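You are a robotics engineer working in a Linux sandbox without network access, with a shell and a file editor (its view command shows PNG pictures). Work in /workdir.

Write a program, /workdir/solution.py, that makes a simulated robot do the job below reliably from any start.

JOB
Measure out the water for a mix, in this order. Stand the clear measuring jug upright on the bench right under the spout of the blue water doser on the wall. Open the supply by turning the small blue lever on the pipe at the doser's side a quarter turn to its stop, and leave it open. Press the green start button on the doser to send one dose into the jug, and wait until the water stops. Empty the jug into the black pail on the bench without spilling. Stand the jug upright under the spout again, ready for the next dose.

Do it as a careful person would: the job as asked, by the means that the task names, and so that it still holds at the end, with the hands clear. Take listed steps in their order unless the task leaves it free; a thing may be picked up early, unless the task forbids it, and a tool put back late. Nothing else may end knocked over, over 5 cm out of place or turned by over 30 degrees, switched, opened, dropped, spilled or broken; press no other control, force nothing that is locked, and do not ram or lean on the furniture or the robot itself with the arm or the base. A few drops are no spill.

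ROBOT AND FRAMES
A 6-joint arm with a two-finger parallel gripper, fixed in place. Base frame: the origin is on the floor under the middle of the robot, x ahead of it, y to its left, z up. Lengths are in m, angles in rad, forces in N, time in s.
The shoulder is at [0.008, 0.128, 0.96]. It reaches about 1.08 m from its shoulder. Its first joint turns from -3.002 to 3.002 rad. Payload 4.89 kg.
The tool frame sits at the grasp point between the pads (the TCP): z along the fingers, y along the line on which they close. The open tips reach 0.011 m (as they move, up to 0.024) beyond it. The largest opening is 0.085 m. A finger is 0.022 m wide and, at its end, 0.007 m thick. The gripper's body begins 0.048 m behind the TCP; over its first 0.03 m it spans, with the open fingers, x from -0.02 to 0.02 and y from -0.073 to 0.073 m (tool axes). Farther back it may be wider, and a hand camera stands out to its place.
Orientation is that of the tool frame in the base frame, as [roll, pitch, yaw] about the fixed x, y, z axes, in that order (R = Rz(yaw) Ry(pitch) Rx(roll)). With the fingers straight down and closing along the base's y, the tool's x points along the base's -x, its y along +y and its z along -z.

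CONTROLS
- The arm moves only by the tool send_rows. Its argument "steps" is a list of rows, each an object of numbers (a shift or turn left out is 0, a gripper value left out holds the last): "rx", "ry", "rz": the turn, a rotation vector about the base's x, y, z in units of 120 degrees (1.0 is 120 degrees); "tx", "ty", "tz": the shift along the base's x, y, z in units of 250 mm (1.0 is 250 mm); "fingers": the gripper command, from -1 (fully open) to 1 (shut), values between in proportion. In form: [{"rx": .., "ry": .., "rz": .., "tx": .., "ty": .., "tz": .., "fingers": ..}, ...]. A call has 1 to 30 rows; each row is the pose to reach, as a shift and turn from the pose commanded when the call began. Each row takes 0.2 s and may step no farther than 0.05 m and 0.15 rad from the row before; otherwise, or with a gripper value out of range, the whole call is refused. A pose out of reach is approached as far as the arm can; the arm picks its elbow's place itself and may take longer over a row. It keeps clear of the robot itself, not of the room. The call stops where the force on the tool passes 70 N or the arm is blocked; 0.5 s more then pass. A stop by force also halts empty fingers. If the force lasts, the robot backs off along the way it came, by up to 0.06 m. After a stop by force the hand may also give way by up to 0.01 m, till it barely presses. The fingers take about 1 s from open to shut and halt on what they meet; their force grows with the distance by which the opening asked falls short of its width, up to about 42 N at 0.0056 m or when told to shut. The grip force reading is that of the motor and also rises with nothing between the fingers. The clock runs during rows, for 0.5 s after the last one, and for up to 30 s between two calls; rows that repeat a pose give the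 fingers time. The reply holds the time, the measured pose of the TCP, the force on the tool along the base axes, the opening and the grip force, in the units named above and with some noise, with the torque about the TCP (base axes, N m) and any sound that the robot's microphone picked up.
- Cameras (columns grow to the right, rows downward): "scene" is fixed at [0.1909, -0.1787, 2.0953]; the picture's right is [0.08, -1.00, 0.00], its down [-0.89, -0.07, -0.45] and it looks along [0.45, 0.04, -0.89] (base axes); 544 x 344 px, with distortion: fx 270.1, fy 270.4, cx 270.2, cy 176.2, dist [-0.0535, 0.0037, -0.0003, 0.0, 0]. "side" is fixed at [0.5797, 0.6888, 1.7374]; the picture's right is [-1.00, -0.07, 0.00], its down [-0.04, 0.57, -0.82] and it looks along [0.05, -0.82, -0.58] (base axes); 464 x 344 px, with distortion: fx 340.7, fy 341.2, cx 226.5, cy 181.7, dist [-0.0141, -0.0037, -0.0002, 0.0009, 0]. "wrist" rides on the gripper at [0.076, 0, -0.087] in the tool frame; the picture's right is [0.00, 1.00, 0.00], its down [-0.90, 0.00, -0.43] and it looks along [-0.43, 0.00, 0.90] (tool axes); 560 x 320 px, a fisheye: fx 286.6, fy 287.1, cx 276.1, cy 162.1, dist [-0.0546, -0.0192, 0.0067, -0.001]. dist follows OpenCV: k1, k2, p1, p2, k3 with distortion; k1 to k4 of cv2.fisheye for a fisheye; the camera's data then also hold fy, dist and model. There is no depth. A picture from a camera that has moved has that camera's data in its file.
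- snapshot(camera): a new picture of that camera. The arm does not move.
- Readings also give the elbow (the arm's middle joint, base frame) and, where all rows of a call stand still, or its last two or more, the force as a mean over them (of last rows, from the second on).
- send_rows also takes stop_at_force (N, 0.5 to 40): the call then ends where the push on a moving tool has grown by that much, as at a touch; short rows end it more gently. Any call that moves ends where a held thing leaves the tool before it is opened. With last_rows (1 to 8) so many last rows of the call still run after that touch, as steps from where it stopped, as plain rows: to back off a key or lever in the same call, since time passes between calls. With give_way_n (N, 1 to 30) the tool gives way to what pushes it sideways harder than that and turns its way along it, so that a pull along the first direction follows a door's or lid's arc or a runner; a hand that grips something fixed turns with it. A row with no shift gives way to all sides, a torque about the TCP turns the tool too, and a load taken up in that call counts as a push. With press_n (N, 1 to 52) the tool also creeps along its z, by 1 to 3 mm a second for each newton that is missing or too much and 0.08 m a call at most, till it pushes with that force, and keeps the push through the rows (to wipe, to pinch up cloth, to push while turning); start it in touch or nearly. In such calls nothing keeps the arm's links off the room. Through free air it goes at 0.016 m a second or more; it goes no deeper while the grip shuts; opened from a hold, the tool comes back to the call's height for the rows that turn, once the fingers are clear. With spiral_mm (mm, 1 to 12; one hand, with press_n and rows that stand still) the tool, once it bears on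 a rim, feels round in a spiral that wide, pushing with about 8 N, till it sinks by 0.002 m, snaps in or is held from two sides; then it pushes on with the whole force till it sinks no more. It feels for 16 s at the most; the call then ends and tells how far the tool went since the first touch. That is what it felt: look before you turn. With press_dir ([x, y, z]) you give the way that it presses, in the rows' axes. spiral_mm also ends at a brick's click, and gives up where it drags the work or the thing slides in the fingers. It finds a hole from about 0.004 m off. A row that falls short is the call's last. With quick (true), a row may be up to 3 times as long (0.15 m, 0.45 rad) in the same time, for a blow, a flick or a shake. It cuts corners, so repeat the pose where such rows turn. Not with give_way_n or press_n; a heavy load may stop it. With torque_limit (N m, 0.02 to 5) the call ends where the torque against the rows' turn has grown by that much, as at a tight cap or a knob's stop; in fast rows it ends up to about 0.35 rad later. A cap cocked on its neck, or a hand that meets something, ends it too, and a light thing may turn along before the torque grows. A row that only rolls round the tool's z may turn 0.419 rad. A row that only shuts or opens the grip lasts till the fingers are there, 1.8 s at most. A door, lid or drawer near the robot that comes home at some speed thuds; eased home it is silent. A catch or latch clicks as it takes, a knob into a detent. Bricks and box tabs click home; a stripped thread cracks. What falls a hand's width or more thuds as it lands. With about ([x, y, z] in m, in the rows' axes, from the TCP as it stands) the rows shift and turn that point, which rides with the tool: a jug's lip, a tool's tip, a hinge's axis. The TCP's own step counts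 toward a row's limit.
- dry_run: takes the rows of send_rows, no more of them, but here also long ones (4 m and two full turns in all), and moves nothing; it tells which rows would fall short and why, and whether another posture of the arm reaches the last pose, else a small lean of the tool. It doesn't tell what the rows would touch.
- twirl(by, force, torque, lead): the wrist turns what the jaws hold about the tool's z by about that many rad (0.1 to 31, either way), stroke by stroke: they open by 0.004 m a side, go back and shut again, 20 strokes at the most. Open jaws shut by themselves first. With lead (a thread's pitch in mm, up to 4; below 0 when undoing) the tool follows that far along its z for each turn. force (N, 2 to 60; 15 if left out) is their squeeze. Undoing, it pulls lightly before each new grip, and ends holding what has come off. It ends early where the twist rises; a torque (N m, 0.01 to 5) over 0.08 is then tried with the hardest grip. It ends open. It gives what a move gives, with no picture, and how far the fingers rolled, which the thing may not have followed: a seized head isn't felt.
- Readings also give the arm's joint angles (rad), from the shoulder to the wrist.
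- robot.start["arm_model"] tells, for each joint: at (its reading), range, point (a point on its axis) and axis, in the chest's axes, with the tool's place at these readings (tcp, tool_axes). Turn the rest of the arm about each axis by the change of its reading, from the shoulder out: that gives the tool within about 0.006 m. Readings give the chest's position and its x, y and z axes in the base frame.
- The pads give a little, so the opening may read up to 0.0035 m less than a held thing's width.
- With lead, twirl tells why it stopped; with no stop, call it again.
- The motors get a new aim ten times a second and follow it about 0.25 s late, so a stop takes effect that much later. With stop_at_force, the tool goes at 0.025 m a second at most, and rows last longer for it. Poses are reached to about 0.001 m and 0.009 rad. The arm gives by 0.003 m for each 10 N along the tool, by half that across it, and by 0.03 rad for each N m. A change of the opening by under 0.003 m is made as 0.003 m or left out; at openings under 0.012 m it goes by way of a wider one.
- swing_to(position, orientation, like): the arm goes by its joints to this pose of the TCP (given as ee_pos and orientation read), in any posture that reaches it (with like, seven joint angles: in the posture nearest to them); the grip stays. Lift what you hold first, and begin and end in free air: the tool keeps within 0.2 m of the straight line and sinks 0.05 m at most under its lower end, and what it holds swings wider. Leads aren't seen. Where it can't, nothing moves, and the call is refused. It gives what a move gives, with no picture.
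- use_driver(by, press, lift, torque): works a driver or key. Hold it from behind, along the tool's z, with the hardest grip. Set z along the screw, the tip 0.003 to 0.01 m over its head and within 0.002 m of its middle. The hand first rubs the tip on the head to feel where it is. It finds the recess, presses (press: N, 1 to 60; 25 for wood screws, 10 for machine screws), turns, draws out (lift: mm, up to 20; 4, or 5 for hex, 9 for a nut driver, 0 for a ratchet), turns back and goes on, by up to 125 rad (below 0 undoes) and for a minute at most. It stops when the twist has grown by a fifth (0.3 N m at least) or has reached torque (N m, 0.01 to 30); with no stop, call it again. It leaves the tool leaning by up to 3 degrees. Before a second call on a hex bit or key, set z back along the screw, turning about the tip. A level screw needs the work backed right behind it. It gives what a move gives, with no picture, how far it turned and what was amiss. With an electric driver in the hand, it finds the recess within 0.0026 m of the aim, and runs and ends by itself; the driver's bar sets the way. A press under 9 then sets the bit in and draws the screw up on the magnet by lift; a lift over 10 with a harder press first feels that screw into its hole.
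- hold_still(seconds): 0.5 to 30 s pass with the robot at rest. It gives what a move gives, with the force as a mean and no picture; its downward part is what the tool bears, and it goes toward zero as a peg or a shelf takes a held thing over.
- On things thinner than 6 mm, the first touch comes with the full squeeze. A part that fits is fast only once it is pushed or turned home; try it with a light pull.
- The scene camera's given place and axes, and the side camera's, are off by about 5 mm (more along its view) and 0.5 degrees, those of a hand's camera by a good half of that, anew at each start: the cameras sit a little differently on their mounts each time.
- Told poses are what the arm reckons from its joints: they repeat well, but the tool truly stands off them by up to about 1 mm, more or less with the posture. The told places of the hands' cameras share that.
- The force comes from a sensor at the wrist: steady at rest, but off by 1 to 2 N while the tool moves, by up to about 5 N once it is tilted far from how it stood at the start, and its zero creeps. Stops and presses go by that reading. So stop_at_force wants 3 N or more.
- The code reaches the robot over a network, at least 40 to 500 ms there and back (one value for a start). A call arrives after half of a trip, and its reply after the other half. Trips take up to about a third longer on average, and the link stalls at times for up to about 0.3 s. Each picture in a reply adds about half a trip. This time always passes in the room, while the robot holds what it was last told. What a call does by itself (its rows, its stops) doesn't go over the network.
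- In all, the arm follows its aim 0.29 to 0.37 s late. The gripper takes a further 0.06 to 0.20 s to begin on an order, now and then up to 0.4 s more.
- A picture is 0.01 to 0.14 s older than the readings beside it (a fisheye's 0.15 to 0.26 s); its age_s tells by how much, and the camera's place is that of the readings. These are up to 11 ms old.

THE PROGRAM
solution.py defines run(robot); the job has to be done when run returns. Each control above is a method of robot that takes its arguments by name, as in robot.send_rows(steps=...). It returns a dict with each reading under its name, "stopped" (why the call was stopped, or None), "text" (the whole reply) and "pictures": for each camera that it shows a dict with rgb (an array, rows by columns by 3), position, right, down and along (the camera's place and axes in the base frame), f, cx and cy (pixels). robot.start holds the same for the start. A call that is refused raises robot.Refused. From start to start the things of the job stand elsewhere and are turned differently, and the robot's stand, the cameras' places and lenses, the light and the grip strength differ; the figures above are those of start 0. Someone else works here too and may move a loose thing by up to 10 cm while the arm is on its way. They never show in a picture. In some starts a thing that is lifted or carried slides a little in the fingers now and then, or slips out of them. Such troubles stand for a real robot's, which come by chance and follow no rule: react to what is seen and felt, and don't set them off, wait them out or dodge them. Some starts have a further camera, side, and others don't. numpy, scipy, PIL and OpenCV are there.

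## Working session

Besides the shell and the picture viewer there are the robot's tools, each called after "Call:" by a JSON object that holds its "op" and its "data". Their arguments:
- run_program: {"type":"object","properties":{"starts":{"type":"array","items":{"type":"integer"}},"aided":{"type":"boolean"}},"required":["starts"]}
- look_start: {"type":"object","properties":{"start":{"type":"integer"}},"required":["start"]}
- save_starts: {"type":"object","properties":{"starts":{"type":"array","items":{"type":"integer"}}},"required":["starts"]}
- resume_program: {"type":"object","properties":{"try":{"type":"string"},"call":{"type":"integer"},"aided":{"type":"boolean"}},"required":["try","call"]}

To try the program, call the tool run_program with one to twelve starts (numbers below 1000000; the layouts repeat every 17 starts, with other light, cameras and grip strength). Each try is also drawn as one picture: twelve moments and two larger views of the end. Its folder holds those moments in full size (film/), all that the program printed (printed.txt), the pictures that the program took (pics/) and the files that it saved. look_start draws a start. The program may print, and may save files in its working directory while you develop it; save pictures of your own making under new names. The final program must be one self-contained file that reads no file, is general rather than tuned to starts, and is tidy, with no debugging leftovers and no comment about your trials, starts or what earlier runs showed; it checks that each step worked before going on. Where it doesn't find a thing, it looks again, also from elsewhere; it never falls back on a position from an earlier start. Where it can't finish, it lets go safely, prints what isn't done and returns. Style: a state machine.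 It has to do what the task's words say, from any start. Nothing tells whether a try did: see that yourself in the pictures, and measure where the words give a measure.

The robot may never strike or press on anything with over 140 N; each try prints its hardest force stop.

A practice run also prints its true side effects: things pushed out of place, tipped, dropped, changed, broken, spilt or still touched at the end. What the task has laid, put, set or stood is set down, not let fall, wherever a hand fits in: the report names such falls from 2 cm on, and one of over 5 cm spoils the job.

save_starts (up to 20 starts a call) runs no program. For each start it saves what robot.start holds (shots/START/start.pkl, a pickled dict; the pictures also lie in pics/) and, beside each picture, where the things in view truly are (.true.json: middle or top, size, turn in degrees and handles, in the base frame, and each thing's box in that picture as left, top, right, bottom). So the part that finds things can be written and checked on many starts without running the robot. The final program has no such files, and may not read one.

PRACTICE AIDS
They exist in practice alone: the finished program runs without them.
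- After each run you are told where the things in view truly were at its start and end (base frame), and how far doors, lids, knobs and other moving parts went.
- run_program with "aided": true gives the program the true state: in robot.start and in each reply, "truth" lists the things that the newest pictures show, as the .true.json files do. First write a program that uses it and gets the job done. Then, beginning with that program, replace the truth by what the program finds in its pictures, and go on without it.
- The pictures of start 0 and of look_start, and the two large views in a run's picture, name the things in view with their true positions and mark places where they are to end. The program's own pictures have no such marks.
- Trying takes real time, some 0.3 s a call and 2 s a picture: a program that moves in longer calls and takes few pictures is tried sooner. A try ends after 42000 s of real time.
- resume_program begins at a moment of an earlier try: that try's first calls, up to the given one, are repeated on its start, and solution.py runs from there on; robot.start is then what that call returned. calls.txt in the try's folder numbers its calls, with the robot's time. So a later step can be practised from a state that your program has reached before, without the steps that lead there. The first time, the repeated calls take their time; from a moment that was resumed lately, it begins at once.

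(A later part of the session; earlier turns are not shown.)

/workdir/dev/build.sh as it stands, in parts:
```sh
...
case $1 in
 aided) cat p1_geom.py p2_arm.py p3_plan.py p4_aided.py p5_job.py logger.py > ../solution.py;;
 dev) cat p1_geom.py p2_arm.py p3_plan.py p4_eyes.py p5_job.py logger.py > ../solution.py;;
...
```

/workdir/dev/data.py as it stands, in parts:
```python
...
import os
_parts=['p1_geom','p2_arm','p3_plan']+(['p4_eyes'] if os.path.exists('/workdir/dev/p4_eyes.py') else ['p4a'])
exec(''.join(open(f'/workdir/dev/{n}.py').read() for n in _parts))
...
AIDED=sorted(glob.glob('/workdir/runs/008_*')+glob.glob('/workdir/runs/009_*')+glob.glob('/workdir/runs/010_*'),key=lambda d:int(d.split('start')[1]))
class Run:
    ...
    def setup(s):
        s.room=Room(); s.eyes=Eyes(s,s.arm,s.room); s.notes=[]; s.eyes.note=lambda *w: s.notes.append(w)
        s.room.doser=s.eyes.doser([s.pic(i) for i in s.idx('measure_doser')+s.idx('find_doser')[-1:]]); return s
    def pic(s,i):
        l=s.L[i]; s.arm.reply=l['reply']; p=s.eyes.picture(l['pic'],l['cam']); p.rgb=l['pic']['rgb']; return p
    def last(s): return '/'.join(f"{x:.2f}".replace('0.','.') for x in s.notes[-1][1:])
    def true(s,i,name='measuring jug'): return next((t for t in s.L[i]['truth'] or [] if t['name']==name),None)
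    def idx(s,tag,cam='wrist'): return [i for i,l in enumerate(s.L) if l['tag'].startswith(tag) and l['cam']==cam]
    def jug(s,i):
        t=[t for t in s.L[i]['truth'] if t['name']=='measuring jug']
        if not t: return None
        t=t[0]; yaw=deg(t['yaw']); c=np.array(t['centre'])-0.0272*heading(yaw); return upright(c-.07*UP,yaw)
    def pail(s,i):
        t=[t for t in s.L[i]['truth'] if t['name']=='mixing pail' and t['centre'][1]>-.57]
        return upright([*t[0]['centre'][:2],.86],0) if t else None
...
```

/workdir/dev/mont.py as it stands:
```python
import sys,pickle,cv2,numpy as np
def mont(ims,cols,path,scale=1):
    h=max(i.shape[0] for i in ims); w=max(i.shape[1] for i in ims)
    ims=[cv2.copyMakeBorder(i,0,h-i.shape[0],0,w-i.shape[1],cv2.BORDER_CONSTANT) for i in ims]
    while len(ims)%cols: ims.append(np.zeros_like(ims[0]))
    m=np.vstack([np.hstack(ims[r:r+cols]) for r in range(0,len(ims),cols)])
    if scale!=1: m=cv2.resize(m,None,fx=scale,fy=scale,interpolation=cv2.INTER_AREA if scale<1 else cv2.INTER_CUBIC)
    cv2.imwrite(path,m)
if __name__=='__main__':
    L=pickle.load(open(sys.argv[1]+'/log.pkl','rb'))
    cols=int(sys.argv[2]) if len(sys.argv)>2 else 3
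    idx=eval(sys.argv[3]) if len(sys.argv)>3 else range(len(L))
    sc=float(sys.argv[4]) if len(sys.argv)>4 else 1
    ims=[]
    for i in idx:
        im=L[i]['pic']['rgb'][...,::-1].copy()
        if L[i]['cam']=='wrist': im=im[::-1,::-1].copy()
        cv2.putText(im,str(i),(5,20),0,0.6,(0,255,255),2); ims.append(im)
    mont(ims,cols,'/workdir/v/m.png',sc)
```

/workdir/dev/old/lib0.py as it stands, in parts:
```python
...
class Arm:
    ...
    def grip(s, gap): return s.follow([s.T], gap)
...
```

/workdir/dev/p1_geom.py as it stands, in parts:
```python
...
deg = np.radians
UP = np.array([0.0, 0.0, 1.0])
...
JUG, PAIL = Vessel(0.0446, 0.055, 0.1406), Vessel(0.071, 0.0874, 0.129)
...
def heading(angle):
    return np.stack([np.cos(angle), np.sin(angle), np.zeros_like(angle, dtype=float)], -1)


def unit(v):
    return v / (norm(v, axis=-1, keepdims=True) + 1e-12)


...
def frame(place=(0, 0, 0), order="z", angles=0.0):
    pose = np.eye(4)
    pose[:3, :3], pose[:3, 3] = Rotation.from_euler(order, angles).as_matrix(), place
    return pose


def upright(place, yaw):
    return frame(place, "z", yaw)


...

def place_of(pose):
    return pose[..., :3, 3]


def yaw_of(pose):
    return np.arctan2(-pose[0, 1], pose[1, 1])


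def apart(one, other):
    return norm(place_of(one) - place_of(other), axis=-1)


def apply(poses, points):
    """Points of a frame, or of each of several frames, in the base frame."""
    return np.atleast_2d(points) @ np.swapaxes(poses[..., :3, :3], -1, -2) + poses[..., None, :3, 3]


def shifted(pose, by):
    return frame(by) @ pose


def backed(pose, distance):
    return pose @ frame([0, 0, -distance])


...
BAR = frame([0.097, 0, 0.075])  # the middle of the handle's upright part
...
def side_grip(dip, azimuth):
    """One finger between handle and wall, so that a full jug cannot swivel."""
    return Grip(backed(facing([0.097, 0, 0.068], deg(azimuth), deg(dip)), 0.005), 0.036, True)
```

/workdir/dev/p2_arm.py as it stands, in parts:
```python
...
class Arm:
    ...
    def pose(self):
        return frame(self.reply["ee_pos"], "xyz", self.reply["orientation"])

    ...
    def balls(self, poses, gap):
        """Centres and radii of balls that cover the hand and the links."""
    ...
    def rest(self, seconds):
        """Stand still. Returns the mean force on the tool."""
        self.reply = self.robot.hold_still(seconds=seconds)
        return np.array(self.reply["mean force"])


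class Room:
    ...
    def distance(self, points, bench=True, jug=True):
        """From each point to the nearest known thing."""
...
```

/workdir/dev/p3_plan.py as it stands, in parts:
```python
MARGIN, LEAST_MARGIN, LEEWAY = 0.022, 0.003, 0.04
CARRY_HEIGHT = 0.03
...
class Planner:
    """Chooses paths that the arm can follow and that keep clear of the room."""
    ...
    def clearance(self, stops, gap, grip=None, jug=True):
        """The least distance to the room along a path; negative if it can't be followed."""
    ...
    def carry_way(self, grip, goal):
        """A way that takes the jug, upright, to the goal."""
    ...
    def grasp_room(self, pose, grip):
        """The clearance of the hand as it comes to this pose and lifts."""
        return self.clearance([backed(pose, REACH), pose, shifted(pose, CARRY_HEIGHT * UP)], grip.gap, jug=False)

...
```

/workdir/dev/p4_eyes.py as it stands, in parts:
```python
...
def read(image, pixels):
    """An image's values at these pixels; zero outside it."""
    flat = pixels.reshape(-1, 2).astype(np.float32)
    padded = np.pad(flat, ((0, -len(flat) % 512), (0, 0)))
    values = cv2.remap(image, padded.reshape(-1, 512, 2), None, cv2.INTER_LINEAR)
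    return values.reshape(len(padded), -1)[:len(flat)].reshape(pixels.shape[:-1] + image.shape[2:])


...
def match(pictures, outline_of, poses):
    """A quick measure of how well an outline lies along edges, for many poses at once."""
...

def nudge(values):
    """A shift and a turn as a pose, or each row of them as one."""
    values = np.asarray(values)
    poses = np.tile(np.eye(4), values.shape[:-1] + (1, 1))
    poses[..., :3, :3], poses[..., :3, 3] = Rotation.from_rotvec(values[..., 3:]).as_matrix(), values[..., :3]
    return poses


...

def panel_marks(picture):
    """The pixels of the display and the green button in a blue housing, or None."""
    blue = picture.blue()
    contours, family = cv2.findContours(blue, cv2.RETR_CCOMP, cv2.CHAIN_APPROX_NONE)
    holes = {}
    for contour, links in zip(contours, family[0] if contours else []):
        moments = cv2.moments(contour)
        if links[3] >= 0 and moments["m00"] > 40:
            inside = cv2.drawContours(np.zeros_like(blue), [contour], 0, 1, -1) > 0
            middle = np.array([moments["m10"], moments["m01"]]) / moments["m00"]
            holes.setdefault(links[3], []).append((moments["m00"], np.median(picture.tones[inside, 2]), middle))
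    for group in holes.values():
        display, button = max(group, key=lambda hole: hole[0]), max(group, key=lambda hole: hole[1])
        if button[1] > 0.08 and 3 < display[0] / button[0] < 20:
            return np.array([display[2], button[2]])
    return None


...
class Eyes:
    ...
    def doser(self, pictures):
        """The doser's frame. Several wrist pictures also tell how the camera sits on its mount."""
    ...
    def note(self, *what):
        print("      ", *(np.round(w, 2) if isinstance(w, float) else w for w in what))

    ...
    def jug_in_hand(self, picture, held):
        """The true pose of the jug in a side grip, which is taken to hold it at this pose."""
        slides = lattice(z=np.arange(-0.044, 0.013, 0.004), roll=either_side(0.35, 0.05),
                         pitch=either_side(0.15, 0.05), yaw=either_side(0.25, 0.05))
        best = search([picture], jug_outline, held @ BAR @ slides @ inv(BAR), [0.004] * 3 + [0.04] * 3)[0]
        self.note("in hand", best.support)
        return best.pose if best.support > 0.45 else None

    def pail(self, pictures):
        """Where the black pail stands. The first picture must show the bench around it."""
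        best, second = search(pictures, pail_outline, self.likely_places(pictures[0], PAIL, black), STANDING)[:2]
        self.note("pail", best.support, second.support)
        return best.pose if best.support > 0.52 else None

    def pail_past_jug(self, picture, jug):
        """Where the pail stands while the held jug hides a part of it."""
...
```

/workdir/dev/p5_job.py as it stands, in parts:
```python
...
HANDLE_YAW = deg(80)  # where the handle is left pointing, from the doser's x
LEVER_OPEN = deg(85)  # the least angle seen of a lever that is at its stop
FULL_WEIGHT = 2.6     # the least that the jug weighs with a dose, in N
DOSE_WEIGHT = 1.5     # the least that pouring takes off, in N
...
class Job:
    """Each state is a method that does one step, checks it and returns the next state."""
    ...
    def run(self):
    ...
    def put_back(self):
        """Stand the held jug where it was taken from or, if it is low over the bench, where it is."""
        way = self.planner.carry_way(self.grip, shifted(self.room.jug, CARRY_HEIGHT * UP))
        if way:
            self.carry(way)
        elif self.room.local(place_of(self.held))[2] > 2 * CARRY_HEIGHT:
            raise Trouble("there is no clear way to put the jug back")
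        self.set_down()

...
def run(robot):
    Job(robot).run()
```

Call:
{"op": "run_program", "data": {"starts": [18,19,20,22,23,24,25,26], "aided": true}}

```text
start 18: the program ran to its end; ended at 277 s after 126 calls; force stops 0; side effects: none; picture: runs/012_start18/film.png
truly, at the start (base frame, m): measuring jug middle [0.37, -0.052, 0.93], turned -72.0 degrees; doser stand top [0.74, -0.2, 0.86], turned -90.0 degrees; doser stop valve middle [0.913, 0.03, 1.246], turned to 0.0 degrees (shut 0.0, open 90.0); doser start button middle [0.845, -0.26, 1.2], slid to -0.0 (shut 0.0, open 0.004); mixing pail middle [0.417, -0.443, 0.925], turned -3.0 degrees
truly, at the end (base frame, m): measuring jug middle [0.744, -0.171, 0.93], turned 81.0 degrees; doser stand top [0.74, -0.2, 0.86], turned -90.0 degrees; doser stop valve middle [0.913, 0.056, 1.22], turned to 90.0 degrees (shut 0.0, open 90.0); doser start button middle [0.845, -0.26, 1.2], slid to -0.0 (shut 0.0, open 0.004); mixing pail middle [0.417, -0.443, 0.925], turned -3.0 degrees; crusted spatula middle [0.451, -0.227, 0.87], turned 2.0 degrees
truly, parts that move: doser stop valve turns from 0 (shut) to 90 (open) degrees: 0 at the start, 0 to 90 on the way, 90 at the end; doser start button slides from 0 (shut) to 4 (open) mm: -0 at the start, -0 to 3.2 on the way, -0 at the end; doser dial turns from 0 (shut) to 120 (open) degrees: 0 at the start, 0 to 0 on the way, 0 at the end; tap spout turns from 0 (shut) to 60 (open) degrees: 0 at the start, 0 to 0 on the way, 0 at the end
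24
Done: the dose is in the pail, and the jug stands under the spout.

start 19: the program ran to its end; ended at 273 s after 125 calls; force stops 0; side effects: none; picture: runs/012_start19/film.png
truly, at the start (base frame, m): measuring jug middle [0.706, -0.095, 0.93], turned 165.0 degrees; doser stand top [0.79, -0.2, 0.86], turned -90.0 degrees; doser stop valve middle [0.963, 0.03, 1.246], turned to 0.0 degrees (shut 0.0, open 90.0); doser start button middle [0.895, -0.26, 1.2], slid to -0.0 (shut 0.0, open 0.004); mixing pail middle [0.558, -0.463, 0.925], turned -88.0 degrees
truly, at the end (base frame, m): measuring jug middle [0.792, -0.173, 0.93], turned 80.0 degrees; doser stand top [0.79, -0.2, 0.86], turned -90.0 degrees; doser stop valve middle [0.963, 0.056, 1.22], turned to 90.0 degrees (shut 0.0, open 90.0); doser start button middle [0.895, -0.26, 1.2], slid to -0.0 (shut 0.0, open 0.004); mixing pail middle [0.558, -0.463, 0.925], turned -88.0 degrees; crusted spatula middle [0.532, -0.28, 0.87], turned 2.0 degrees
truly, parts that move: doser stop valve turns from 0 (shut) to 90 (open) degrees: 0 at the start, 0 to 90 on the way, 90 at the end; doser start button slides from 0 (shut) to 4 (open) mm: -0 at the start, -0 to 3.6 on the way, -0 at the end; doser dial turns from 0 (shut) to 120 (open) degrees: 0 at the start, 0 to 0 on the way, 0 at the end; tap spout turns from 0 (shut) to 60 (open) degrees: 0 at the start, 0 to 0 on the way, 0 at the end
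06
Done: the dose is in the pail, and the jug stands under the spout.

start 20: the program ran to its end; ended at 290 s after 138 calls; force stops 0; side effects: none; picture: runs/012_start20/film.png
truly, at the start (base frame, m): measuring jug middle [0.454, -0.019, 0.93], turned -178.0 degrees; doser stand top [0.74, -0.2, 0.86], turned -90.0 degrees; doser stop valve middle [0.913, 0.03, 1.246], turned to 0.0 degrees (shut 0.0, open 90.0); doser start button middle [0.845, -0.26, 1.2], slid to -0.0 (shut 0.0, open 0.004); mixing pail middle [0.508, -0.376, 0.925], turned -2.0 degrees
truly, at the end (base frame, m): measuring jug middle [0.747, -0.174, 0.93], turned 80.0 degrees; doser stand top [0.74, -0.2, 0.86], turned -90.0 degrees; doser stop valve middle [0.913, 0.056, 1.22], turned to 90.0 degrees (shut 0.0, open 90.0); doser start button middle [0.845, -0.26, 1.2], slid to -0.0 (shut 0.0, open 0.004); mixing pail middle [0.508, -0.376, 0.925], turned -2.0 degrees; crusted spatula middle [0.451, -0.21, 0.87], turned 2.0 degrees
truly, parts that move: doser stop valve turns from 0 (shut) to 90 (open) degrees: 0 at the start, 0 to 90 on the way, 90 at the end; doser start button slides from 0 (shut) to 4 (open) mm: -0 at the start, -0 to 3.3 on the way, -0 at the end; doser dial turns from 0 (shut) to 120 (open) degrees: 0 at the start, 0 to 0 on the way, 0 at the end; tap spout turns from 0 (shut) to 60 (open) degrees: 0 at the start, 0 to 0 on the way, 0 at the end
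42
Done: the dose is in the pail, and the jug stands under the spout.

start 22: the program ran to its end; ended at 250 s after 125 calls; force stops 0; side effects: none; picture: runs/012_start22/film.png
truly, at the start (base frame, m): measuring jug middle [0.423, -0.133, 0.93], turned 55.0 degrees; doser stand top [0.74, -0.2, 0.86], turned -90.0 degrees; doser stop valve middle [0.913, 0.03, 1.246], turned to 0.0 degrees (shut 0.0, open 90.0); doser start button middle [0.845, -0.26, 1.2], slid to -0.0 (shut 0.0, open 0.004); mixing pail middle [0.526, -0.514, 0.925], turned -107.0 degrees
truly, at the end (base frame, m): measuring jug middle [0.745, -0.174, 0.93], turned 81.0 degrees; doser stand top [0.74, -0.2, 0.86], turned -90.0 degrees; doser stop valve middle [0.913, 0.056, 1.22], turned to 90.0 degrees (shut 0.0, open 90.0); doser start button middle [0.845, -0.26, 1.2], slid to -0.0 (shut 0.0, open 0.004); mixing pail middle [0.526, -0.514, 0.925], turned -107.0 degrees; crusted spatula middle [0.451, -0.32, 0.87], turned 2.0 degrees
truly, parts that move: doser stop valve turns from 0 (shut) to 90 (open) degrees: 0 at the start, 0 to 90 on the way, 90 at the end; doser start button slides from 0 (shut) to 4 (open) mm: -0 at the start, -0 to 3.2 on the way, -0 at the end; doser dial turns from 0 (shut) to 120 (open) degrees: 0 at the start, 0 to 0 on the way, 0 at the end; tap spout turns from 0 (shut) to 60 (open) degrees: 0 at the start, 0 to 0 on the way, 0 at the end
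32
Done: the dose is in the pail, and the jug stands under the spout.

start 23: the program ran to its end; ended at 258 s after 125 calls; force stops 0; side effects: none; picture: runs/012_start23/film.png
truly, at the start (base frame, m): measuring jug middle [0.398, 0.015, 0.93], turned 95.0 degrees; doser stand top [0.69, -0.15, 0.86], turned -90.0 degrees; doser stop valve middle [0.863, 0.08, 1.246], turned to 0.0 degrees (shut 0.0, open 90.0); doser start button middle [0.795, -0.21, 1.2], slid to -0.0 (shut 0.0, open 0.004); mixing pail middle [0.422, -0.323, 0.925], turned 171.0 degrees
truly, at the end (base frame, m): measuring jug middle [0.694, -0.125, 0.93], turned 80.0 degrees; doser stand top [0.69, -0.15, 0.86], turned -90.0 degrees; doser stop valve middle [0.863, 0.106, 1.22], turned to 90.0 degrees (shut 0.0, open 90.0); doser start button middle [0.795, -0.21, 1.2], slid to -0.0 (shut 0.0, open 0.004); mixing pail middle [0.422, -0.323, 0.925], turned 171.0 degrees; crusted spatula middle [0.401, -0.156, 0.87], turned 2.0 degrees
truly, parts that move: doser stop valve turns from 0 (shut) to 90 (open) degrees: 0 at the start, 0 to 90 on the way, 90 at the end; doser start button slides from 0 (shut) to 4 (open) mm: -0 at the start, -0 to 3.9 on the way, -0 at the end; doser dial turns from 0 (shut) to 120 (open) degrees: 0 at the start, 0 to 0 on the way, 0 at the end; tap spout turns from 0 (shut) to 60 (open) degrees: 0 at the start, 0 to 0 on the way, 0 at the end
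58
Done: the dose is in the pail, and the jug stands under the spout.

start 24: the program ran to its end; ended at 241 s after 125 calls; force stops 0; side effects: none; picture: runs/012_start24/film.png
truly, at the start (base frame, m): measuring jug middle [0.502, -0.026, 0.93], turned 167.0 degrees; doser stand top [0.74, -0.2, 0.86], turned -90.0 degrees; doser stop valve middle [0.913, 0.03, 1.246], turned to 0.0 degrees (shut 0.0, open 90.0); doser start button middle [0.845, -0.26, 1.2], slid to -0.0 (shut 0.0, open 0.004); mixing pail middle [0.466, -0.379, 0.925], turned -65.0 degrees
truly, at the end (base frame, m): measuring jug middle [0.744, -0.175, 0.93], turned 80.0 degrees; doser stand top [0.74, -0.2, 0.86], turned -90.0 degrees; doser stop valve middle [0.913, 0.056, 1.22], turned to 90.0 degrees (shut 0.0, open 90.0); doser start button middle [0.845, -0.26, 1.2], slid to -0.0 (shut 0.0, open 0.004); mixing pail middle [0.466, -0.379, 0.925], turned -65.0 degrees; crusted spatula middle [0.451, -0.199, 0.87], turned 2.0 degrees
truly, parts that move: doser stop valve turns from 0 (shut) to 90 (open) degrees: 0 at the start, 0 to 90 on the way, 90 at the end; doser start button slides from 0 (shut) to 4 (open) mm: -0 at the start, -0 to 3.7 on the way, -0 at the end; doser dial turns from 0 (shut) to 120 (open) degrees: 0 at the start, 0 to 0 on the way, 0 at the end; tap spout turns from 0 (shut) to 60 (open) degrees: 0 at the start, 0 to 0 on the way, 0 at the end
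82
Done: the dose is in the pail, and the jug stands under the spout.

start 25: the program ran to its end; ended at 246 s after 125 calls; force stops 0; side effects: none; picture: runs/012_start25/film.png
truly, at the start (base frame, m): measuring jug middle [0.575, -0.037, 0.93], turned 63.0 degrees; doser stand top [0.79, -0.2, 0.86], turned -90.0 degrees; doser stop valve middle [0.963, 0.03, 1.246], turned to 0.0 degrees (shut 0.0, open 90.0); doser start button middle [0.895, -0.26, 1.2], slid to -0.0 (shut 0.0, open 0.004); mixing pail middle [0.549, -0.416, 0.925], turned 156.0 degrees
truly, at the end (base frame, m): measuring jug middle [0.793, -0.175, 0.93], turned 80.0 degrees; doser stand top [0.79, -0.2, 0.86], turned -90.0 degrees; doser stop valve middle [0.963, 0.056, 1.22], turned to 90.0 degrees (shut 0.0, open 90.0); doser start button middle [0.895, -0.26, 1.2], slid to -0.0 (shut 0.0, open 0.004); mixing pail middle [0.549, -0.416, 0.925], turned 156.0 degrees; crusted spatula middle [0.501, -0.217, 0.87], turned 2.0 degrees
truly, parts that move: doser stop valve turns from 0 (shut) to 90 (open) degrees: 0 at the start, 0 to 90 on the way, 90 at the end; doser start button slides from 0 (shut) to 4 (open) mm: -0 at the start, -0 to 3.3 on the way, -0 at the end; doser dial turns from 0 (shut) to 120 (open) degrees: 0 at the start, 0 to 0 on the way, 0 at the end; tap spout turns from 0 (shut) to 60 (open) degrees: 0 at the start, 0 to 0 on the way, 0 at the end
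46
Done: the dose is in the pail, and the jug stands under the spout.

start 26: the program ran to its end; ended at 241 s after 125 calls; force stops 0; side effects: none; picture: runs/012_start26/film.png
truly, at the start (base frame, m): measuring jug middle [0.532, -0.114, 0.93], turned 107.0 degrees; doser stand top [0.79, -0.2, 0.86], turned -90.0 degrees; doser stop valve middle [0.963, 0.03, 1.246], turned to 0.0 degrees (shut 0.0, open 90.0); doser start button middle [0.895, -0.26, 1.2], slid to -0.0 (shut 0.0, open 0.004); mixing pail middle [0.426, -0.469, 0.925], turned 177.0 degrees
truly, at the end (base frame, m): measuring jug middle [0.793, -0.175, 0.93], turned 80.0 degrees; doser stand top [0.79, -0.2, 0.86], turned -90.0 degrees; doser stop valve middle [0.963, 0.056, 1.22], turned to 90.0 degrees (shut 0.0, open 90.0); doser start button middle [0.895, -0.26, 1.2], slid to -0.0 (shut 0.0, open 0.004); mixing pail middle [0.426, -0.469, 0.925], turned 177.0 degrees; crusted spatula middle [0.457, -0.28, 0.87], turned 2.0 degrees
truly, parts that move: doser stop valve turns from 0 (shut) to 90 (open) degrees: 0 at the start, 0 to 90 on the way, 90 at the end; doser start button slides from 0 (shut) to 4 (open) mm: -0 at the start, -0 to 3.2 on the way, -0 at the end; doser dial turns from 0 (shut) to 120 (open) degrees: 0 at the start, 0 to 0 on the way, 0 at the end; tap spout turns from 0 (shut) to 60 (open) degrees: 0 at the start, 0 to 0 on the way, 0 at the end
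54
Done: the dose is in the pail, and the jug stands under the spout.
```

```bash
cd /workdir && cat > dev/summ.py <<'E'
import sys,re,pickle,numpy as np
from collections import defaultdict
for d in sys.argv[1:]:
    L=[l.strip() for l in open(d+'/out.txt')]; v=defaultdict(list); states=[]; other=[]
    for l in L:
        m=re.match(r'([\d.]+) s\s+(\w+)',l)
        if m: states.append(m[2]); continue
        m=re.match(r'([a-z -]+?)((?: -?[\d.]+)+)$',l)
        if m: v[m[1]].append([float(x) for x in m[2].split()])
        elif not l.startswith(('Done','heard click')): other.append(l)
    f=lambda k,i=0,g=min: f"{k[:3]}{g(x[i] for x in v[k]):.2f}".replace('0.','.') if v[k] else ''
    calls=pickle.load(open(d+'/calls.pkl','rb'))[1]; st=pickle.load(open(d+'/calls.pkl','rb'))[0]
    F=max(np.linalg.norm(c['wrist_force']) for n,c in calls if 'wrist_force' in c)
    heard=[(c['tag'],c['heard']) for n,c in calls if c.get('heard') and not (c['heard']=='click' and c['tag']=='press_start')]
    print(d.split('/')[-1],len(states),f('doser'),f('body'),f('handle'),f('pail'),f('scene'),f('ahead'),f('in hand'),f('re-aim',0,max),'w',[x[0] for x in v['weight']],f('poured'),'lev',min(x[3] for x in v['lever'][1:]) if v['lever'][1:] else '',f('display'),f"F{F:.0f}",other or '',heard or '', '' if len(states)==17 else ' '.join(s[:9] for s in states))
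E
python3 dev/summ.py runs/011_* runs/012_*; python3 dev/inhand.py runs/012_*
```

```text
011_start17 18 dos.89 bod.74 han.71 pai.66 sce.82 ahe.60 in .65 re-.31 w [0.97, 4.09] pou2.74 lev 89.42 dis1.00 F19   find_dose measure_d survey check_jug take_empt stand_jug check_jug open_supp check_jug press_sta await_dos check_jug lift_full poise_jug pour stand_jug check_jug finish
011_start21 18 dos.89 bod.76 han.43 pai.67 sce.76 ahe.65 in .60 re-.64 w [0.76, 3.91] pou2.99 lev 89.11 dis1.00 F31   find_dose measure_d survey check_jug take_empt stand_jug check_jug open_supp check_jug press_sta await_dos check_jug lift_full poise_jug pour stand_jug check_jug finish
012_start18 18 dos.88 bod.76 han.66 pai.68 sce.80 ahe.54 in .62 re-.28 w [1.61, 4.5] pou3.08 lev 89.24 dis1.00 F17   find_dose measure_d survey check_jug take_empt stand_jug check_jug open_supp check_jug press_sta await_dos check_jug lift_full poise_jug pour stand_jug check_jug finish
012_start19 18 dos.85 bod.71 han.66 pai.66 sce.83 ahe.50 in .65 re-.14 w [1.74, 4.44] pou3.60 lev 89.06 dis1.00 F30   find_dose measure_d survey check_jug take_empt stand_jug check_jug open_supp check_jug press_sta await_dos check_jug lift_full poise_jug pour stand_jug check_jug finish
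012_start20 21 dos.85 bod.78 han.69 pai.63 sce.83 ahe.60 in .63 re-.51 w [1.38, 4.07] pou3.67 lev 88.91 dis1.00 F22 ['there is no clear way for the jug']  find_dose measure_d survey check_jug take_empt stand_jug check_jug open_supp check_jug press_sta await_dos check_jug lift_full poise_jug pour stand_jug recover measure_d survey check_jug finish
012_start22 18 dos.88 bod.70 han.75 pai.64 sce.81 ahe.51 in .66 re-.32 w [1.45, 3.8] pou2.90 lev 88.62 dis1.00 F34   find_dose measure_d survey check_jug take_empt stand_jug check_jug open_supp check_jug press_sta await_dos check_jug lift_full poise_jug pour stand_jug check_jug finish
012_start23 18 dos.88 bod.72 han.73 pai.67 sce.78 ahe.50 in .65 re-.39 w [1.36, 4.33] pou3.43 lev 89.58 dis1.00 F22   find_dose measure_d survey check_jug take_empt stand_jug check_jug open_supp check_jug press_sta await_dos check_jug lift_full poise_jug pour stand_jug check_jug finish
012_start24 18 dos.89 bod.77 han.72 pai.56 sce.77 ahe.59 in .67 re-.70 w [1.41, 4.78] pou3.29 lev 88.92 dis1.00 F22   find_dose measure_d survey check_jug take_empt stand_jug check_jug open_supp check_jug press_sta await_dos check_jug lift_full poise_jug pour stand_jug check_jug finish
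012_start25 18 dos.86 bod.73 han.74 pai.60 sce.83 ahe.59 in .64 re-.58 w [2.16, 5.45] pou2.19 lev 88.86 dis1.00 F16   find_dose measure_d survey check_jug take_empt stand_jug check_jug open_supp check_jug press_sta await_dos check_jug lift_full poise_jug pour stand_jug check_jug finish
012_start26 18 dos.89 bod.78 han.70 pai.63 sce.83 ahe.65 in .68 re-.45 w [1.36, 3.93] pou3.52 lev 89.39 dis1.00 F26   find_dose measure_d survey check_jug take_empt stand_jug check_jug open_supp check_jug press_sta await_dos check_jug lift_full poise_jug pour stand_jug check_jug finish
runs/012_start18
runs/012_start19
runs/012_start20
  92 t188.4 poise_jug/carry tilt 16 dh [ 0.003 -0.001  0.004] dc [0.009 0.001 0.008] gap 0.0136 g 35.6 Fz -3.7
  103 t219.0 pour tilt 104 dh [ 0.001 -0.001 -0.004] dc [-0.001  0.    -0.002] gap 0.0136 g 36.0 Fz -0.9
runs/012_start22
  104 t205.0 pour/rest tilt 105 dh [ 0.002  0.    -0.001] dc [0.004 0.    0.001] gap 0.0137 g 41.7 Fz -2.6
runs/012_start23
runs/012_start24
runs/012_start25
runs/012_start26
```

```bash
cd /workdir && tr -s ' ' < runs/012_start20/out.txt | tr '\n' ';' | cut -c 600-; echo; grep pail runs/012_start24/out.txt | tr '\n' ';'; python3 dev/inhand.py -v runs/012_start20 | sed -n '/lift_full/,$p' | cut -c 1-150; cat > /tmp/w1.py <<'E'
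exec(open('/workdir/dev/data.py').read())
r=Run('/workdir/runs/012_start20').setup(); E=r.eyes; room=r.room; arm=r.arm; pl=Planner(arm,room)
room.pail=E.pail([r.pic(r.idx('survey')[0])])
G=side_grip(40,-110)
for i in r.idx('poise')+r.idx('pour')+r.idx('stand_jug'):
    if i<r.idx('poise')[0]: continue
    p=r.pic(i); j=E.jug_in_hand(p,arm.pose@inv(G.pose)); G=G._replace(pose=inv(j)@arm.pose)
    print(i,r.L[i]['tag'],r.last(),place_of(G.pose),np.degrees(Rotation.from_matrix(G.pose[:3,:3]).as_euler('ZYZ')))
for (x, y), turn in product(((0, 0), (-0.2, 0.11), (-0.14, 0.14)), (0, 20, -20, 40, -40, 60)):
    goal = room.doser @ upright([x, y, 0], deg(80) + deg(turn)); pose=goal@G.pose
    print(x,y,turn,round(pl.grasp_room(pose,G),4),[round(pl.clearance([q],G.gap,jug=False),4) for q in (pose,backed(pose,.1))], pl.carry_way(G, shifted(goal, CARRY_HEIGHT * UP)) is not None)
c,rad=arm.balls((room.doser@upright([0,0,0],deg(80))@G.pose)[None],G.gap); print(np.round(room.distance(c,jug=False)-rad,3)[0][:17])
E
python3 /tmp/w1.py
```

```text
; ahead 0.65 0.67; weight 4.07; 181.2 s poise_jug; in hand 0.69; pail 0.72 0.4; 192.7 s pour; in hand 0.7; pail 0.63 0.44; re-aim 0.51; in hand 0.65; pail 0.65 0.35; re-aim 0.14; poured 3.67; 231.1 s stand_jug; in hand 0.63; there is no clear way for the jug; 232.3 s recover; 247.1 s measure_doser; doser 0.85; 266.6 s survey; body 0.82 0.42; pail 0.76 0.44; scene 0.83; 271.4 s check_jug; body 0.8 0.45; handle 0.75 0.31; 276.8 s finish; lever 0.98 0.9 88.0 89.42;Done: the dose is in the pail, and the jug stands under the spout.;

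       pail 0.71 0.52;       pail 0.68 0.41;       pail 0.56 0.46;       pail 0.6 0.43;Done: the dose is in the pail, and the jug stands under the spout.;  86 t176.8 lift_full_jug/take_jug/set_gap tilt 1 dh [0. 0. 0.] dc [0. 0. 0.] gap 0.014 g 35.8 Fz 2.7
  87 t179.6 lift_full_jug/take_jug tilt 3 dh [-0.    -0.001  0.   ] dc [ 0.001 -0.     0.002] gap 0.0136 g 35.8 Fz -3.3
  88 t181.2 lift_full_jug/take_jug/rest tilt 3 dh [-0.    -0.001  0.   ] dc [ 0.001 -0.     0.002] gap 0.0136 g 35.4 Fz -3.5
  89 t182.4 poise_jug/see_jug_and_pail/rest tilt 3 dh [-0.    -0.001  0.   ] dc [ 0.001 -0.     0.002] gap 0.0136 g 35.9 Fz -3.4
  92 t188.4 poise_jug/carry tilt 16 dh [ 0.003 -0.001  0.004] dc [0.009 0.001 0.008] gap 0.0136 g 35.6 Fz -3.7
  93 t192.7 poise_jug/carry tilt 16 dh [ 0.003 -0.002  0.004] dc [0.009 0.002 0.01 ] gap 0.0136 g 35.8 Fz -3.5
  94 t194.2 pour/rest tilt 16 dh [ 0.002 -0.002  0.004] dc [0.009 0.001 0.009] gap 0.0136 g 36.0 Fz -4.0
  95 t195.5 pour/see_jug_and_pail/rest tilt 16 dh [ 0.002 -0.002  0.004] dc [0.009 0.001 0.009] gap 0.0136 g 35.5 Fz -3.8
  98 t203.1 pour tilt 51 dh [ 0.002 -0.002  0.005] dc [0.01  0.002 0.009] gap 0.0136 g 35.7 Fz -4.1
  99 t204.4 pour/see_jug_and_pail/rest tilt 51 dh [ 0.002 -0.002  0.005] dc [0.01  0.002 0.009] gap 0.0136 g 36.0 Fz -4.3
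  102 t212.5 pour tilt 77 dh [ 0.002 -0.002  0.004] dc [0.01  0.001 0.01 ] gap 0.0136 g 36.0 Fz -1.9
  103 t219.0 pour tilt 104 dh [ 0.003 -0.002 -0.001] dc [0.008 0.002 0.006] gap 0.0136 g 36.0 Fz -0.9
  104 t221.7 pour/rest tilt 104 dh [ 0.003 -0.002 -0.   ] dc [0.008 0.002 0.006] gap 0.0136 g 35.8 Fz -0.8
  105 t228.0 pour tilt 2 dh [ 0.003 -0.001 -0.001] dc [0.008 0.002 0.005] gap 0.0136 g 36.0 Fz -0.1
  106 t229.5 pour/rest tilt 2 dh [ 0.003 -0.001 -0.001] dc [0.008 0.002 0.005] gap 0.0136 g 35.4 Fz 0.2
  107 t231.1 pour/rest tilt 2 dh [ 0.003 -0.001 -0.001] dc [0.009 0.002 0.006] gap 0.0136 g 35.9 Fz 0.1
  108 t232.3 stand_jug/rest tilt 2 dh [ 0.003 -0.001 -0.001] dc [0.009 0.002 0.006] gap 0.0136 g 35.7 Fz -0.1
  110 t238.9 recover/put_back/carry tilt 1 dh [ 0.003 -0.001 -0.003] dc [0.009 0.003 0.005] gap 0.0136 g 35.6 Fz 0.1
    111 recover/put_back/set_down stopped in row 15: the force on the tool changed by as much as was asked; the commanded pose now lies on the row's l
  111 t242.7 recover/put_back/set_down tilt 1 dh [ 0.004 -0.002 -0.002] dc [0.009 0.003 0.005] gap 0.0136 g 35.8 Fz 1.2
20 poise_jug/see_jug_and_pail .69 [0.0979 0.0039 0.075 ] [-111.8535  130.6503   -3.1055]
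22 pour/see_jug_and_pail .70 [0.0991 0.0032 0.0767] [-114.75    114.8413   -3.238 ]
24 pour/see_jug_and_pail .66 [0.0983 0.0038 0.0762] [-114.6153  114.6807   -3.3072]
26 stand_jug .64 [0.0976 0.0003 0.0779] [-115.4217  117.7629   -2.0422]
0 0 0 0.0048 [np.float64(0.0037), np.float64(0.0503)] True
0 0 20 0.0048 [np.float64(0.0037), np.float64(0.0503)] True
0 0 -20 0.0048 [np.float64(0.0037), np.float64(0.0503)] True
0 0 40 0.0048 [np.float64(0.0037), np.float64(0.0503)] True
0 0 -40 0.0048 [np.float64(0.0037), np.float64(0.0503)] True
0 0 60 0.0048 [np.float64(0.0037), np.float64(0.0362)] True
-0.2 0.11 0 0.0048 [np.float64(0.0037), np.float64(0.0503)] True
-0.2 0.11 20 -1.0 [np.float64(0.0037), -1.0] True
-0.2 0.11 -20 0.0048 [np.float64(0.0037), np.float64(0.0503)] True
-0.2 0.11 40 -1.0 [-1.0, np.float64(-0.0097)] False
-0.2 0.11 -40 0.0048 [np.float64(0.0037), np.float64(0.0503)] True
-0.2 0.11 60 -1.0 [-1.0, np.float64(0.0407)] True
-0.14 0.14 0 0.0048 [np.float64(0.0037), np.float64(0.0503)] True
-0.14 0.14 20 0.0048 [np.float64(0.0037), np.float64(0.0503)] True
-0.14 0.14 -20 0.0048 [np.float64(0.0037), np.float64(0.0503)] True
-0.14 0.14 40 -1.0 [np.float64(0.0037), -1.0] True
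-0.14 0.14 -40 0.0048 [np.float64(0.0037), np.float64(0.0503)] True
-0.14 0.14 60 0.0048 [np.float64(0.0037), np.float64(0.0503)] True
[0.052 0.063 0.08  0.098 0.117 0.131 0.004 0.04  0.119 0.032 0.04  0.046 0.051 0.03  0.038 0.044 0.049]
```

```bash
cd /workdir/dev && python3 - <<'E'
s=open('p4_eyes.py').read()
a=s.index("def nudge(values)"); b=s.index("def panel_marks")
helpers=s[a:b]; s=s[:a]+s[b:]
s=s.replace('''        self.note("pail", best.support, second.support)
        return best.pose if best.support > 0.52 else None
''','''        self.note("pail", best.support, second.support)
        as_before = best.support > 0.4 and self.room.pail is not None and apart(best.pose, self.room.pail) < 0.015
        return best.pose if best.support > 0.52 or as_before else None
''')
open('p4_eyes.py','w').write(s)
s=open('p1_geom.py').read()
s=s.replace("def place_of(pose):",helpers+"def place_of(pose):")
s+='''

def steepened(grip):
    """The grip for setting down a jug that has swivelled: it leans a little, so that the hand stays high."""
    fingers = grip.pose[:3, 2]
    lean = np.clip(deg(32) + np.arcsin(np.clip(fingers[2], -1, 1)), 0, deg(18))
    return grip._replace(pose=nudge([0, 0, 0, *lean * unit(np.cross(UP, fingers))]) @ grip.pose)
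'''
open('p1_geom.py','w').write(s)
s=open('p5_job.py').read()
s=s.replace('''        for (x, y), turn in product(((0, 0), (-0.2, 0.11), (-0.14, 0.14)), (0, 20, -20, 40, -40, 60)):
            goal = self.room.doser @ upright([x, y, 0], HANDLE_YAW + deg(turn))
            if self.planner.grasp_room(goal @ self.grip.pose, self.grip) > MARGIN / 2:
                way = self.planner.carry_way(self.grip, shifted(goal, CARRY_HEIGHT * UP))
''','''        grip = steepened(self.grip)
        for (x, y), turn in product(((0, 0), (-0.2, 0.11), (-0.14, 0.14)), (0, 20, -20, 40, -40, 60)):
            goal = self.room.doser @ upright([x, y, 0], HANDLE_YAW + deg(turn))
            if self.planner.grasp_room(goal @ grip.pose, grip) > LEAST_MARGIN:
                way = self.planner.carry_way(grip, shifted(goal, CARRY_HEIGHT * UP))
''')
s=s.replace("self.planner.carry_way(self.grip, shifted(self.room.jug, CARRY_HEIGHT * UP))","self.planner.carry_way(steepened(self.grip), shifted(self.room.jug, CARRY_HEIGHT * UP))")
s=s.replace("FULL_WEIGHT = 2.6 ","FULL_WEIGHT = 2.8 ")
open('p5_job.py','w').write(s)
E
cat > /tmp/w2.py <<'E'
exec(open('/workdir/dev/data.py').read())
for d in AIDED:
    r=Run(d); i=r.idx('survey')[0]; D=inv(r.doser); sp=r.true(i,'crusted spatula')
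    J=r.jug(i); P=r.pail(i)
    print(r.name[9:],'base',r.arm.base,'doser',place_of(r.doser),'jug',None if J is None else (np.round(place_of(D@J)[:2],3),round(np.degrees(yaw_of(J)))),'pail',np.round(place_of(D@P)[:2],3),'spat',sp and np.round(apply(D,sp['centre'])[0,:2],3),'tcp',np.round(r.start['ee_pos'],2),list(r.start['pictures']))
E
python3 /tmp/w2.py
```

```text
0 base [0.0601 0.0001 0.96  ] doser [ 0.79 -0.15  0.86] jug (array([-0.333,  0.15 ]), 76) pail [-0.335 -0.269] spat [-0.324 -0.08 ] tcp [0.3  0.24 1.38] ['scene', 'wrist', 'side']
1 base [ 0.06   -0.0001  0.96  ] doser [ 0.74 -0.2   0.86] jug (array([-0.378,  0.174]), -72) pail [-0.323 -0.243] spat [-0.289 -0.027] tcp [ 0.25 -0.3   1.38] ['scene', 'wrist', 'side']
2 base [0.0601 0.     0.9599] doser [ 0.79 -0.2   0.86] jug (array([-0.058,  0.098]), 165) pail [-0.232 -0.263] spat [-0.258 -0.08 ] tcp [ 0.35 -0.18  1.4 ] ['scene', 'wrist', 'side']
3 base [0.06   0.0001 0.96  ] doser [ 0.74 -0.2   0.86] jug (array([-0.259,  0.182]), -178) pail [-0.232 -0.176] spat [-0.289 -0.01 ] tcp [0.39 0.18 1.38] ['scene', 'wrist', 'side']
4 base [0.0601 0.     0.9599] doser [ 0.69 -0.2   0.86] jug (array([-0.139,  0.046]), -1) pail [-0.328 -0.264] spat [-0.26 -0.08] tcp [ 0.29 -0.26  1.38] ['scene', 'wrist', 'side']
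5 base [0.06   0.     0.9598] doser [ 0.74 -0.2   0.86] jug (array([-0.333,  0.045]), 55) pail [-0.214 -0.314] spat [-0.289 -0.12 ] tcp [0.36 0.15 1.41] ['scene', 'wrist', 'side']
6 base [0.06   0.0001 0.9601] doser [ 0.69 -0.15  0.86] jug (array([-0.29 ,  0.138]), 95) pail [-0.268 -0.173] spat [-0.289 -0.006] tcp [0.38 0.05 1.38] ['scene', 'wrist', 'side']
7 base [0.0601 0.0001 0.96  ] doser [ 0.74 -0.2   0.86] jug (array([-0.211,  0.168]), 167) pail [-0.274 -0.179] spat [-0.289  0.001] tcp [ 0.29 -0.26  1.38] ['scene', 'wrist', 'side']
8 base [0.0599 0.     0.96  ] doser [ 0.79 -0.2   0.86] jug (array([-0.227,  0.139]), 63) pail [-0.241 -0.216] spat [-0.289 -0.017] tcp [ 0.37 -0.1   1.38] ['scene', 'wrist', 'side']
9 base [ 0.0601 -0.0001  0.9601] doser [ 0.79 -0.2   0.86] jug (array([-0.25,  0.06]), 107) pail [-0.364 -0.269] spat [-0.333 -0.08 ] tcp [ 0.39 -0.03  1.38] ['scene', 'wrist', 'side']
10 base [ 0.0598 -0.0001  0.96  ] doser [ 0.79 -0.15  0.86] jug (array([-0.128,  0.17 ]), -5) pail [-0.218 -0.214] spat [-0.289  0.001] tcp [ 0.29 -0.26  1.42] ['scene', 'wrist', 'side']
11 base [0.0601 0.0001 0.9603] doser [ 0.74 -0.15  0.86] jug (array([-0.082,  0.097]), 65) pail [-0.259 -0.26 ] spat [-0.245 -0.08 ] tcp [ 0.25 -0.3   1.41] ['scene', 'wrist', 'side']
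12 base [0.06   0.     0.9601] doser [ 0.69 -0.15  0.86] jug (array([-0.231,  0.152]), 131) pail [-0.247 -0.2  ] spat [-0.289 -0.001] tcp [ 0.39 -0.04  1.38] ['scene', 'wrist', 'side']
13 base [0.0599 0.     0.96  ] doser [ 0.79 -0.2   0.86] jug (array([-0.207,  0.207]), -85) pail [-0.271 -0.259] spat [-0.342 -0.08 ] tcp [ 0.38 -0.06  1.38] ['scene', 'wrist', 'side']
14 base [0.06   0.     0.9599] doser [ 0.74 -0.2   0.86] jug (array([-0.354,  0.178]), -38) pail [-0.373 -0.345] spat [-0.289 -0.135] tcp [ 0.28 -0.27  1.4 ] ['scene', 'wrist', 'side']
15 base [0.0601 0.0001 0.9599] doser [ 0.74 -0.2   0.86] jug (array([-0.193,  0.127]), -155) pail [-0.279 -0.287] spat [-0.247 -0.08 ] tcp [ 0.23 -0.31  1.38] ['scene', 'wrist', 'side']
16 base [ 0.06   -0.0001  0.9601] doser [ 0.69 -0.2   0.86] jug (array([-0.111,  0.143]), -147) pail [-0.238 -0.28 ] spat [-0.329 -0.08 ] tcp [ 0.39 -0.03  1.4 ] ['scene', 'wrist', 'side']
```

```bash
cd /workdir/dev && grep -c steepened p1_geom.py p5_job.py && cat > fuzz.py <<'E'
import sys,io,time,contextlib,pickle
exec(''.join(open(f'/workdir/dev/{n}.py').read() for n in ('p1_geom','p2_arm','p3_plan','p5_job')))
STARTS=[pickle.load(open(f'/workdir/shots/{i}/start.pkl','rb')) for i in range(17)]
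class Fake:
    class Refused(Exception): pass
    def __init__(s,seed,wide):
        g=s.g=np.random.default_rng(seed); s.start=STARTS[seed%17]; s.r=dict(s.start); s.n=0; s.held=None; s.lever=0; s.water=0; s.doses=0; s.poured=0; s.events=[]; s.low=9
        s.doser=upright([g.uniform(.69-wide,.79+wide),g.uniform(-.2-wide,-.15+wide),.86],0)
        s.jug=s.doser@upright([g.uniform(-.38,-.05),g.uniform(.04,.21),0],g.uniform(-np.pi,np.pi))
        s.pail=s.doser@upright([g.uniform(-.38,-.2),g.uniform(-.35,-.17),0],0)
        s.move_at=g.integers(8,110) if g.random()<.5 else -1; s.what=g.choice(['jug','jug','pail']); s.swivel_at=g.integers(60,100) if g.random()<.5 else -1
        s.text=f"doser {np.round(place_of(s.doser)[:2],2)} jug {np.round(place_of(inv(s.doser)@s.jug)[:2],2)} {np.degrees(yaw_of(s.jug)):.0f} pail {np.round(place_of(inv(s.doser)@s.pail)[:2],2)}"
    def tool(s): return frame(s.r['ee_pos'],'xyz',s.r['orientation'])
    def disturb(s):
        g=s.g
        if 0<=s.move_at<=s.n and (s.what=='pail' and s.jug[2,2]>.9 or s.held is None and apart(s.tool(),s.jug@BAR)>.08):
            for _ in range(50):
                P=shifted(getattr(s,s.what),heading(g.uniform(0,7))*g.uniform(.04,.1))@frame(angles=g.normal(0,.25)); x,y,_z=place_of(inv(s.doser)@P)
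                o=s.pail if s.what=='jug' else s.jug
                if -.39<x<.08 and -.37<y<.21 and norm(place_of(P)[:2]-place_of(o)[:2])>.2 and (s.what=='pail' or y>-.08): setattr(s,s.what,P); s.events.append(f"{s.what}@{s.n}->{x:.2f},{y:.2f},{np.degrees(yaw_of(P)):.0f}"); break
            s.move_at=-1
        if 0<=s.swivel_at<=s.n and s.held is not None and s.water and s.jug[2,2]>.9 and s.jug[2,3]>.88:
            a=g.uniform(0,.45); c=[frame(order='y',angles=k*a)@s.held for k in (1,-1)]; s.held=min(c,key=lambda h:apply(s.tool()@h,[0,0,.04])[0,2]); s.swivel_at=-1; s.events.append(f"swivel{np.degrees(a):.0f}@{s.n}"); s.jug=s.tool()@s.held
    def send_rows(s,steps,**kw):
        assert 1<=len(steps)<=30; s.n+=1
        a=np.vstack([np.zeros(6),[[r[k] for k in ('rx','ry','rz','tx','ty','tz')] for r in steps]]); R=Rotation.from_rotvec(a[:,:3]*deg(120))
        assert norm(np.diff(a[:,3:],axis=0),axis=1).max()*.25<=.05 and (R[1:]*R[:-1].inv()).magnitude().max()<=.15
        shift=a[-1,3:]*.25; stopped=None; f=kw.get('stop_at_force',0)
        if f and s.held is not None: shift[2]+=.012; stopped='touch'
        if f==14: shift*=.2; stopped='touch'; s.lever=np.pi/2
        if f in (12,24,36,40): shift*=.4; stopped='touch'; s.doses+=1; s.water+=apart(s.jug,s.doser)<.04
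        s.r=dict(s.r,stopped=stopped,ee_pos=list(s.r['ee_pos']+shift),orientation=list((R[-1]*Rotation.from_euler('xyz',s.r['orientation'])).as_euler('xyz')),time=round(s.r['time']+.2*len(steps)+.8,1))
        gap=(1-steps[-1]['fingers'])/2*.085
        if gap>.02:
            if s.held is not None:
                assert s.jug[2,2]>.9 and abs(s.jug[2,3]-.86)<.015,('release',s.jug)
                s.jug=upright([*place_of(s.jug)[:2],.86],yaw_of(s.jug))
            s.held=None
        elif s.held is None and apart(s.jug@BAR,s.tool())<.025: s.held=inv(s.tool())@s.jug
        if s.held is not None:
            s.jug=s.tool()@s.held; gap=.014
            if s.jug[2,2]<.1 and s.water: s.water=0; s.poured=norm((apply(s.jug,[-JUG.rim,0,JUG.height])[0]-place_of(s.pail))[:2])<.05
        s.r['finger_gap']=gap; s.disturb()
        return s.r
    def hold_still(s,seconds): s.n+=1; s.r=dict(s.r,time=s.r['time']+seconds); return dict(s.r,**{'mean force':[0,0,-(1.3+2.9*s.water)*(s.held is not None)]})
def likeness(a,b): return float(a==b)
class Eyes:
    def __init__(s,robot,arm,room): s.f,s.arm,s.room=robot,arm,room
    def look(s,c='wrist'): s.arm.rest(.5); s.f.n+=1; return 1
    def note(s,*a): pass
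    def doser(s,p): return s.f.doser if p else None
    def jug_body(s,p,near=None): return upright(place_of(s.f.jug),0 if near is None else yaw_of(near)) if near is None or apart(near,s.f.jug)<.125 else None
    def jug_handle(s,p,b): return s.f.jug
    def jug_ahead(s,p): return s.f.jug if apart(s.f.jug,s.room.jug)<.01 else None
    def jug_in_hand(s,p,h): return s.f.jug
    def pail(s,p): return s.f.pail
    def pail_past_jug(s,p,j): return s.f.pail
    def align_scene(s): pass
    def lever_angle(s,p): return s.f.lever
    def display(s,p): return s.f.doses
if __name__=='__main__':
    a,b,wide=int(sys.argv[1]),int(sys.argv[2]),float(sys.argv[3]); bad=0
    for i in range(a,b):
        f=Fake(i,wide); t=time.time(); o=io.StringIO()
        try:
            with contextlib.redirect_stdout(o): j=Job(f); j.run()
        except Exception as e:
            import traceback; print(i,'CRASH',traceback.format_exc()[-500:]); bad+=1; continue
        L=o.getvalue().splitlines(); tr=[l.strip() for l in L if l.startswith('       ')]; ok=j.finished and f.poured and f.doses==1
        bad+=not ok
        if not ok or tr or b-a==1: print(i,'OK ' if ok else 'BAD',f.text,f.events,sorted(set(tr)),len(tr),'water' if not f.poured else '',round(time.time()-t),flush=True)
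        if b-a==1: print(o.getvalue())
    print('bad',bad,'of',b-a)
E
export OMP_NUM_THREADS=1; (timeout 550 python3 fuzz.py 0 60 0.0 > /tmp/f1.txt 2>&1 &); timeout 550 python3 fuzz.py 60 120 0.03 > /tmp/f2.txt 2>&1; sleep 5; cat /tmp/f1.txt /tmp/f2.txt
```

```text
p1_geom.py:1
p5_job.py:2
2 BAD doser [ 0.72 -0.19] jug [-0.11  0.06] 36 pail [-0.25 -0.32] ['jug@64->-0.03,-0.03,75'] ['the jug is too light to hold a dose'] 11 water 1
bad 1 of 60
72 BAD doser [ 0.79 -0.23] jug [-0.3   0.06] 78 pail [-0.32 -0.25] ['jug@65->0.06,0.00,87'] ['the jug is too light to hold a dose'] 11 water 1
bad 1 of 60
```

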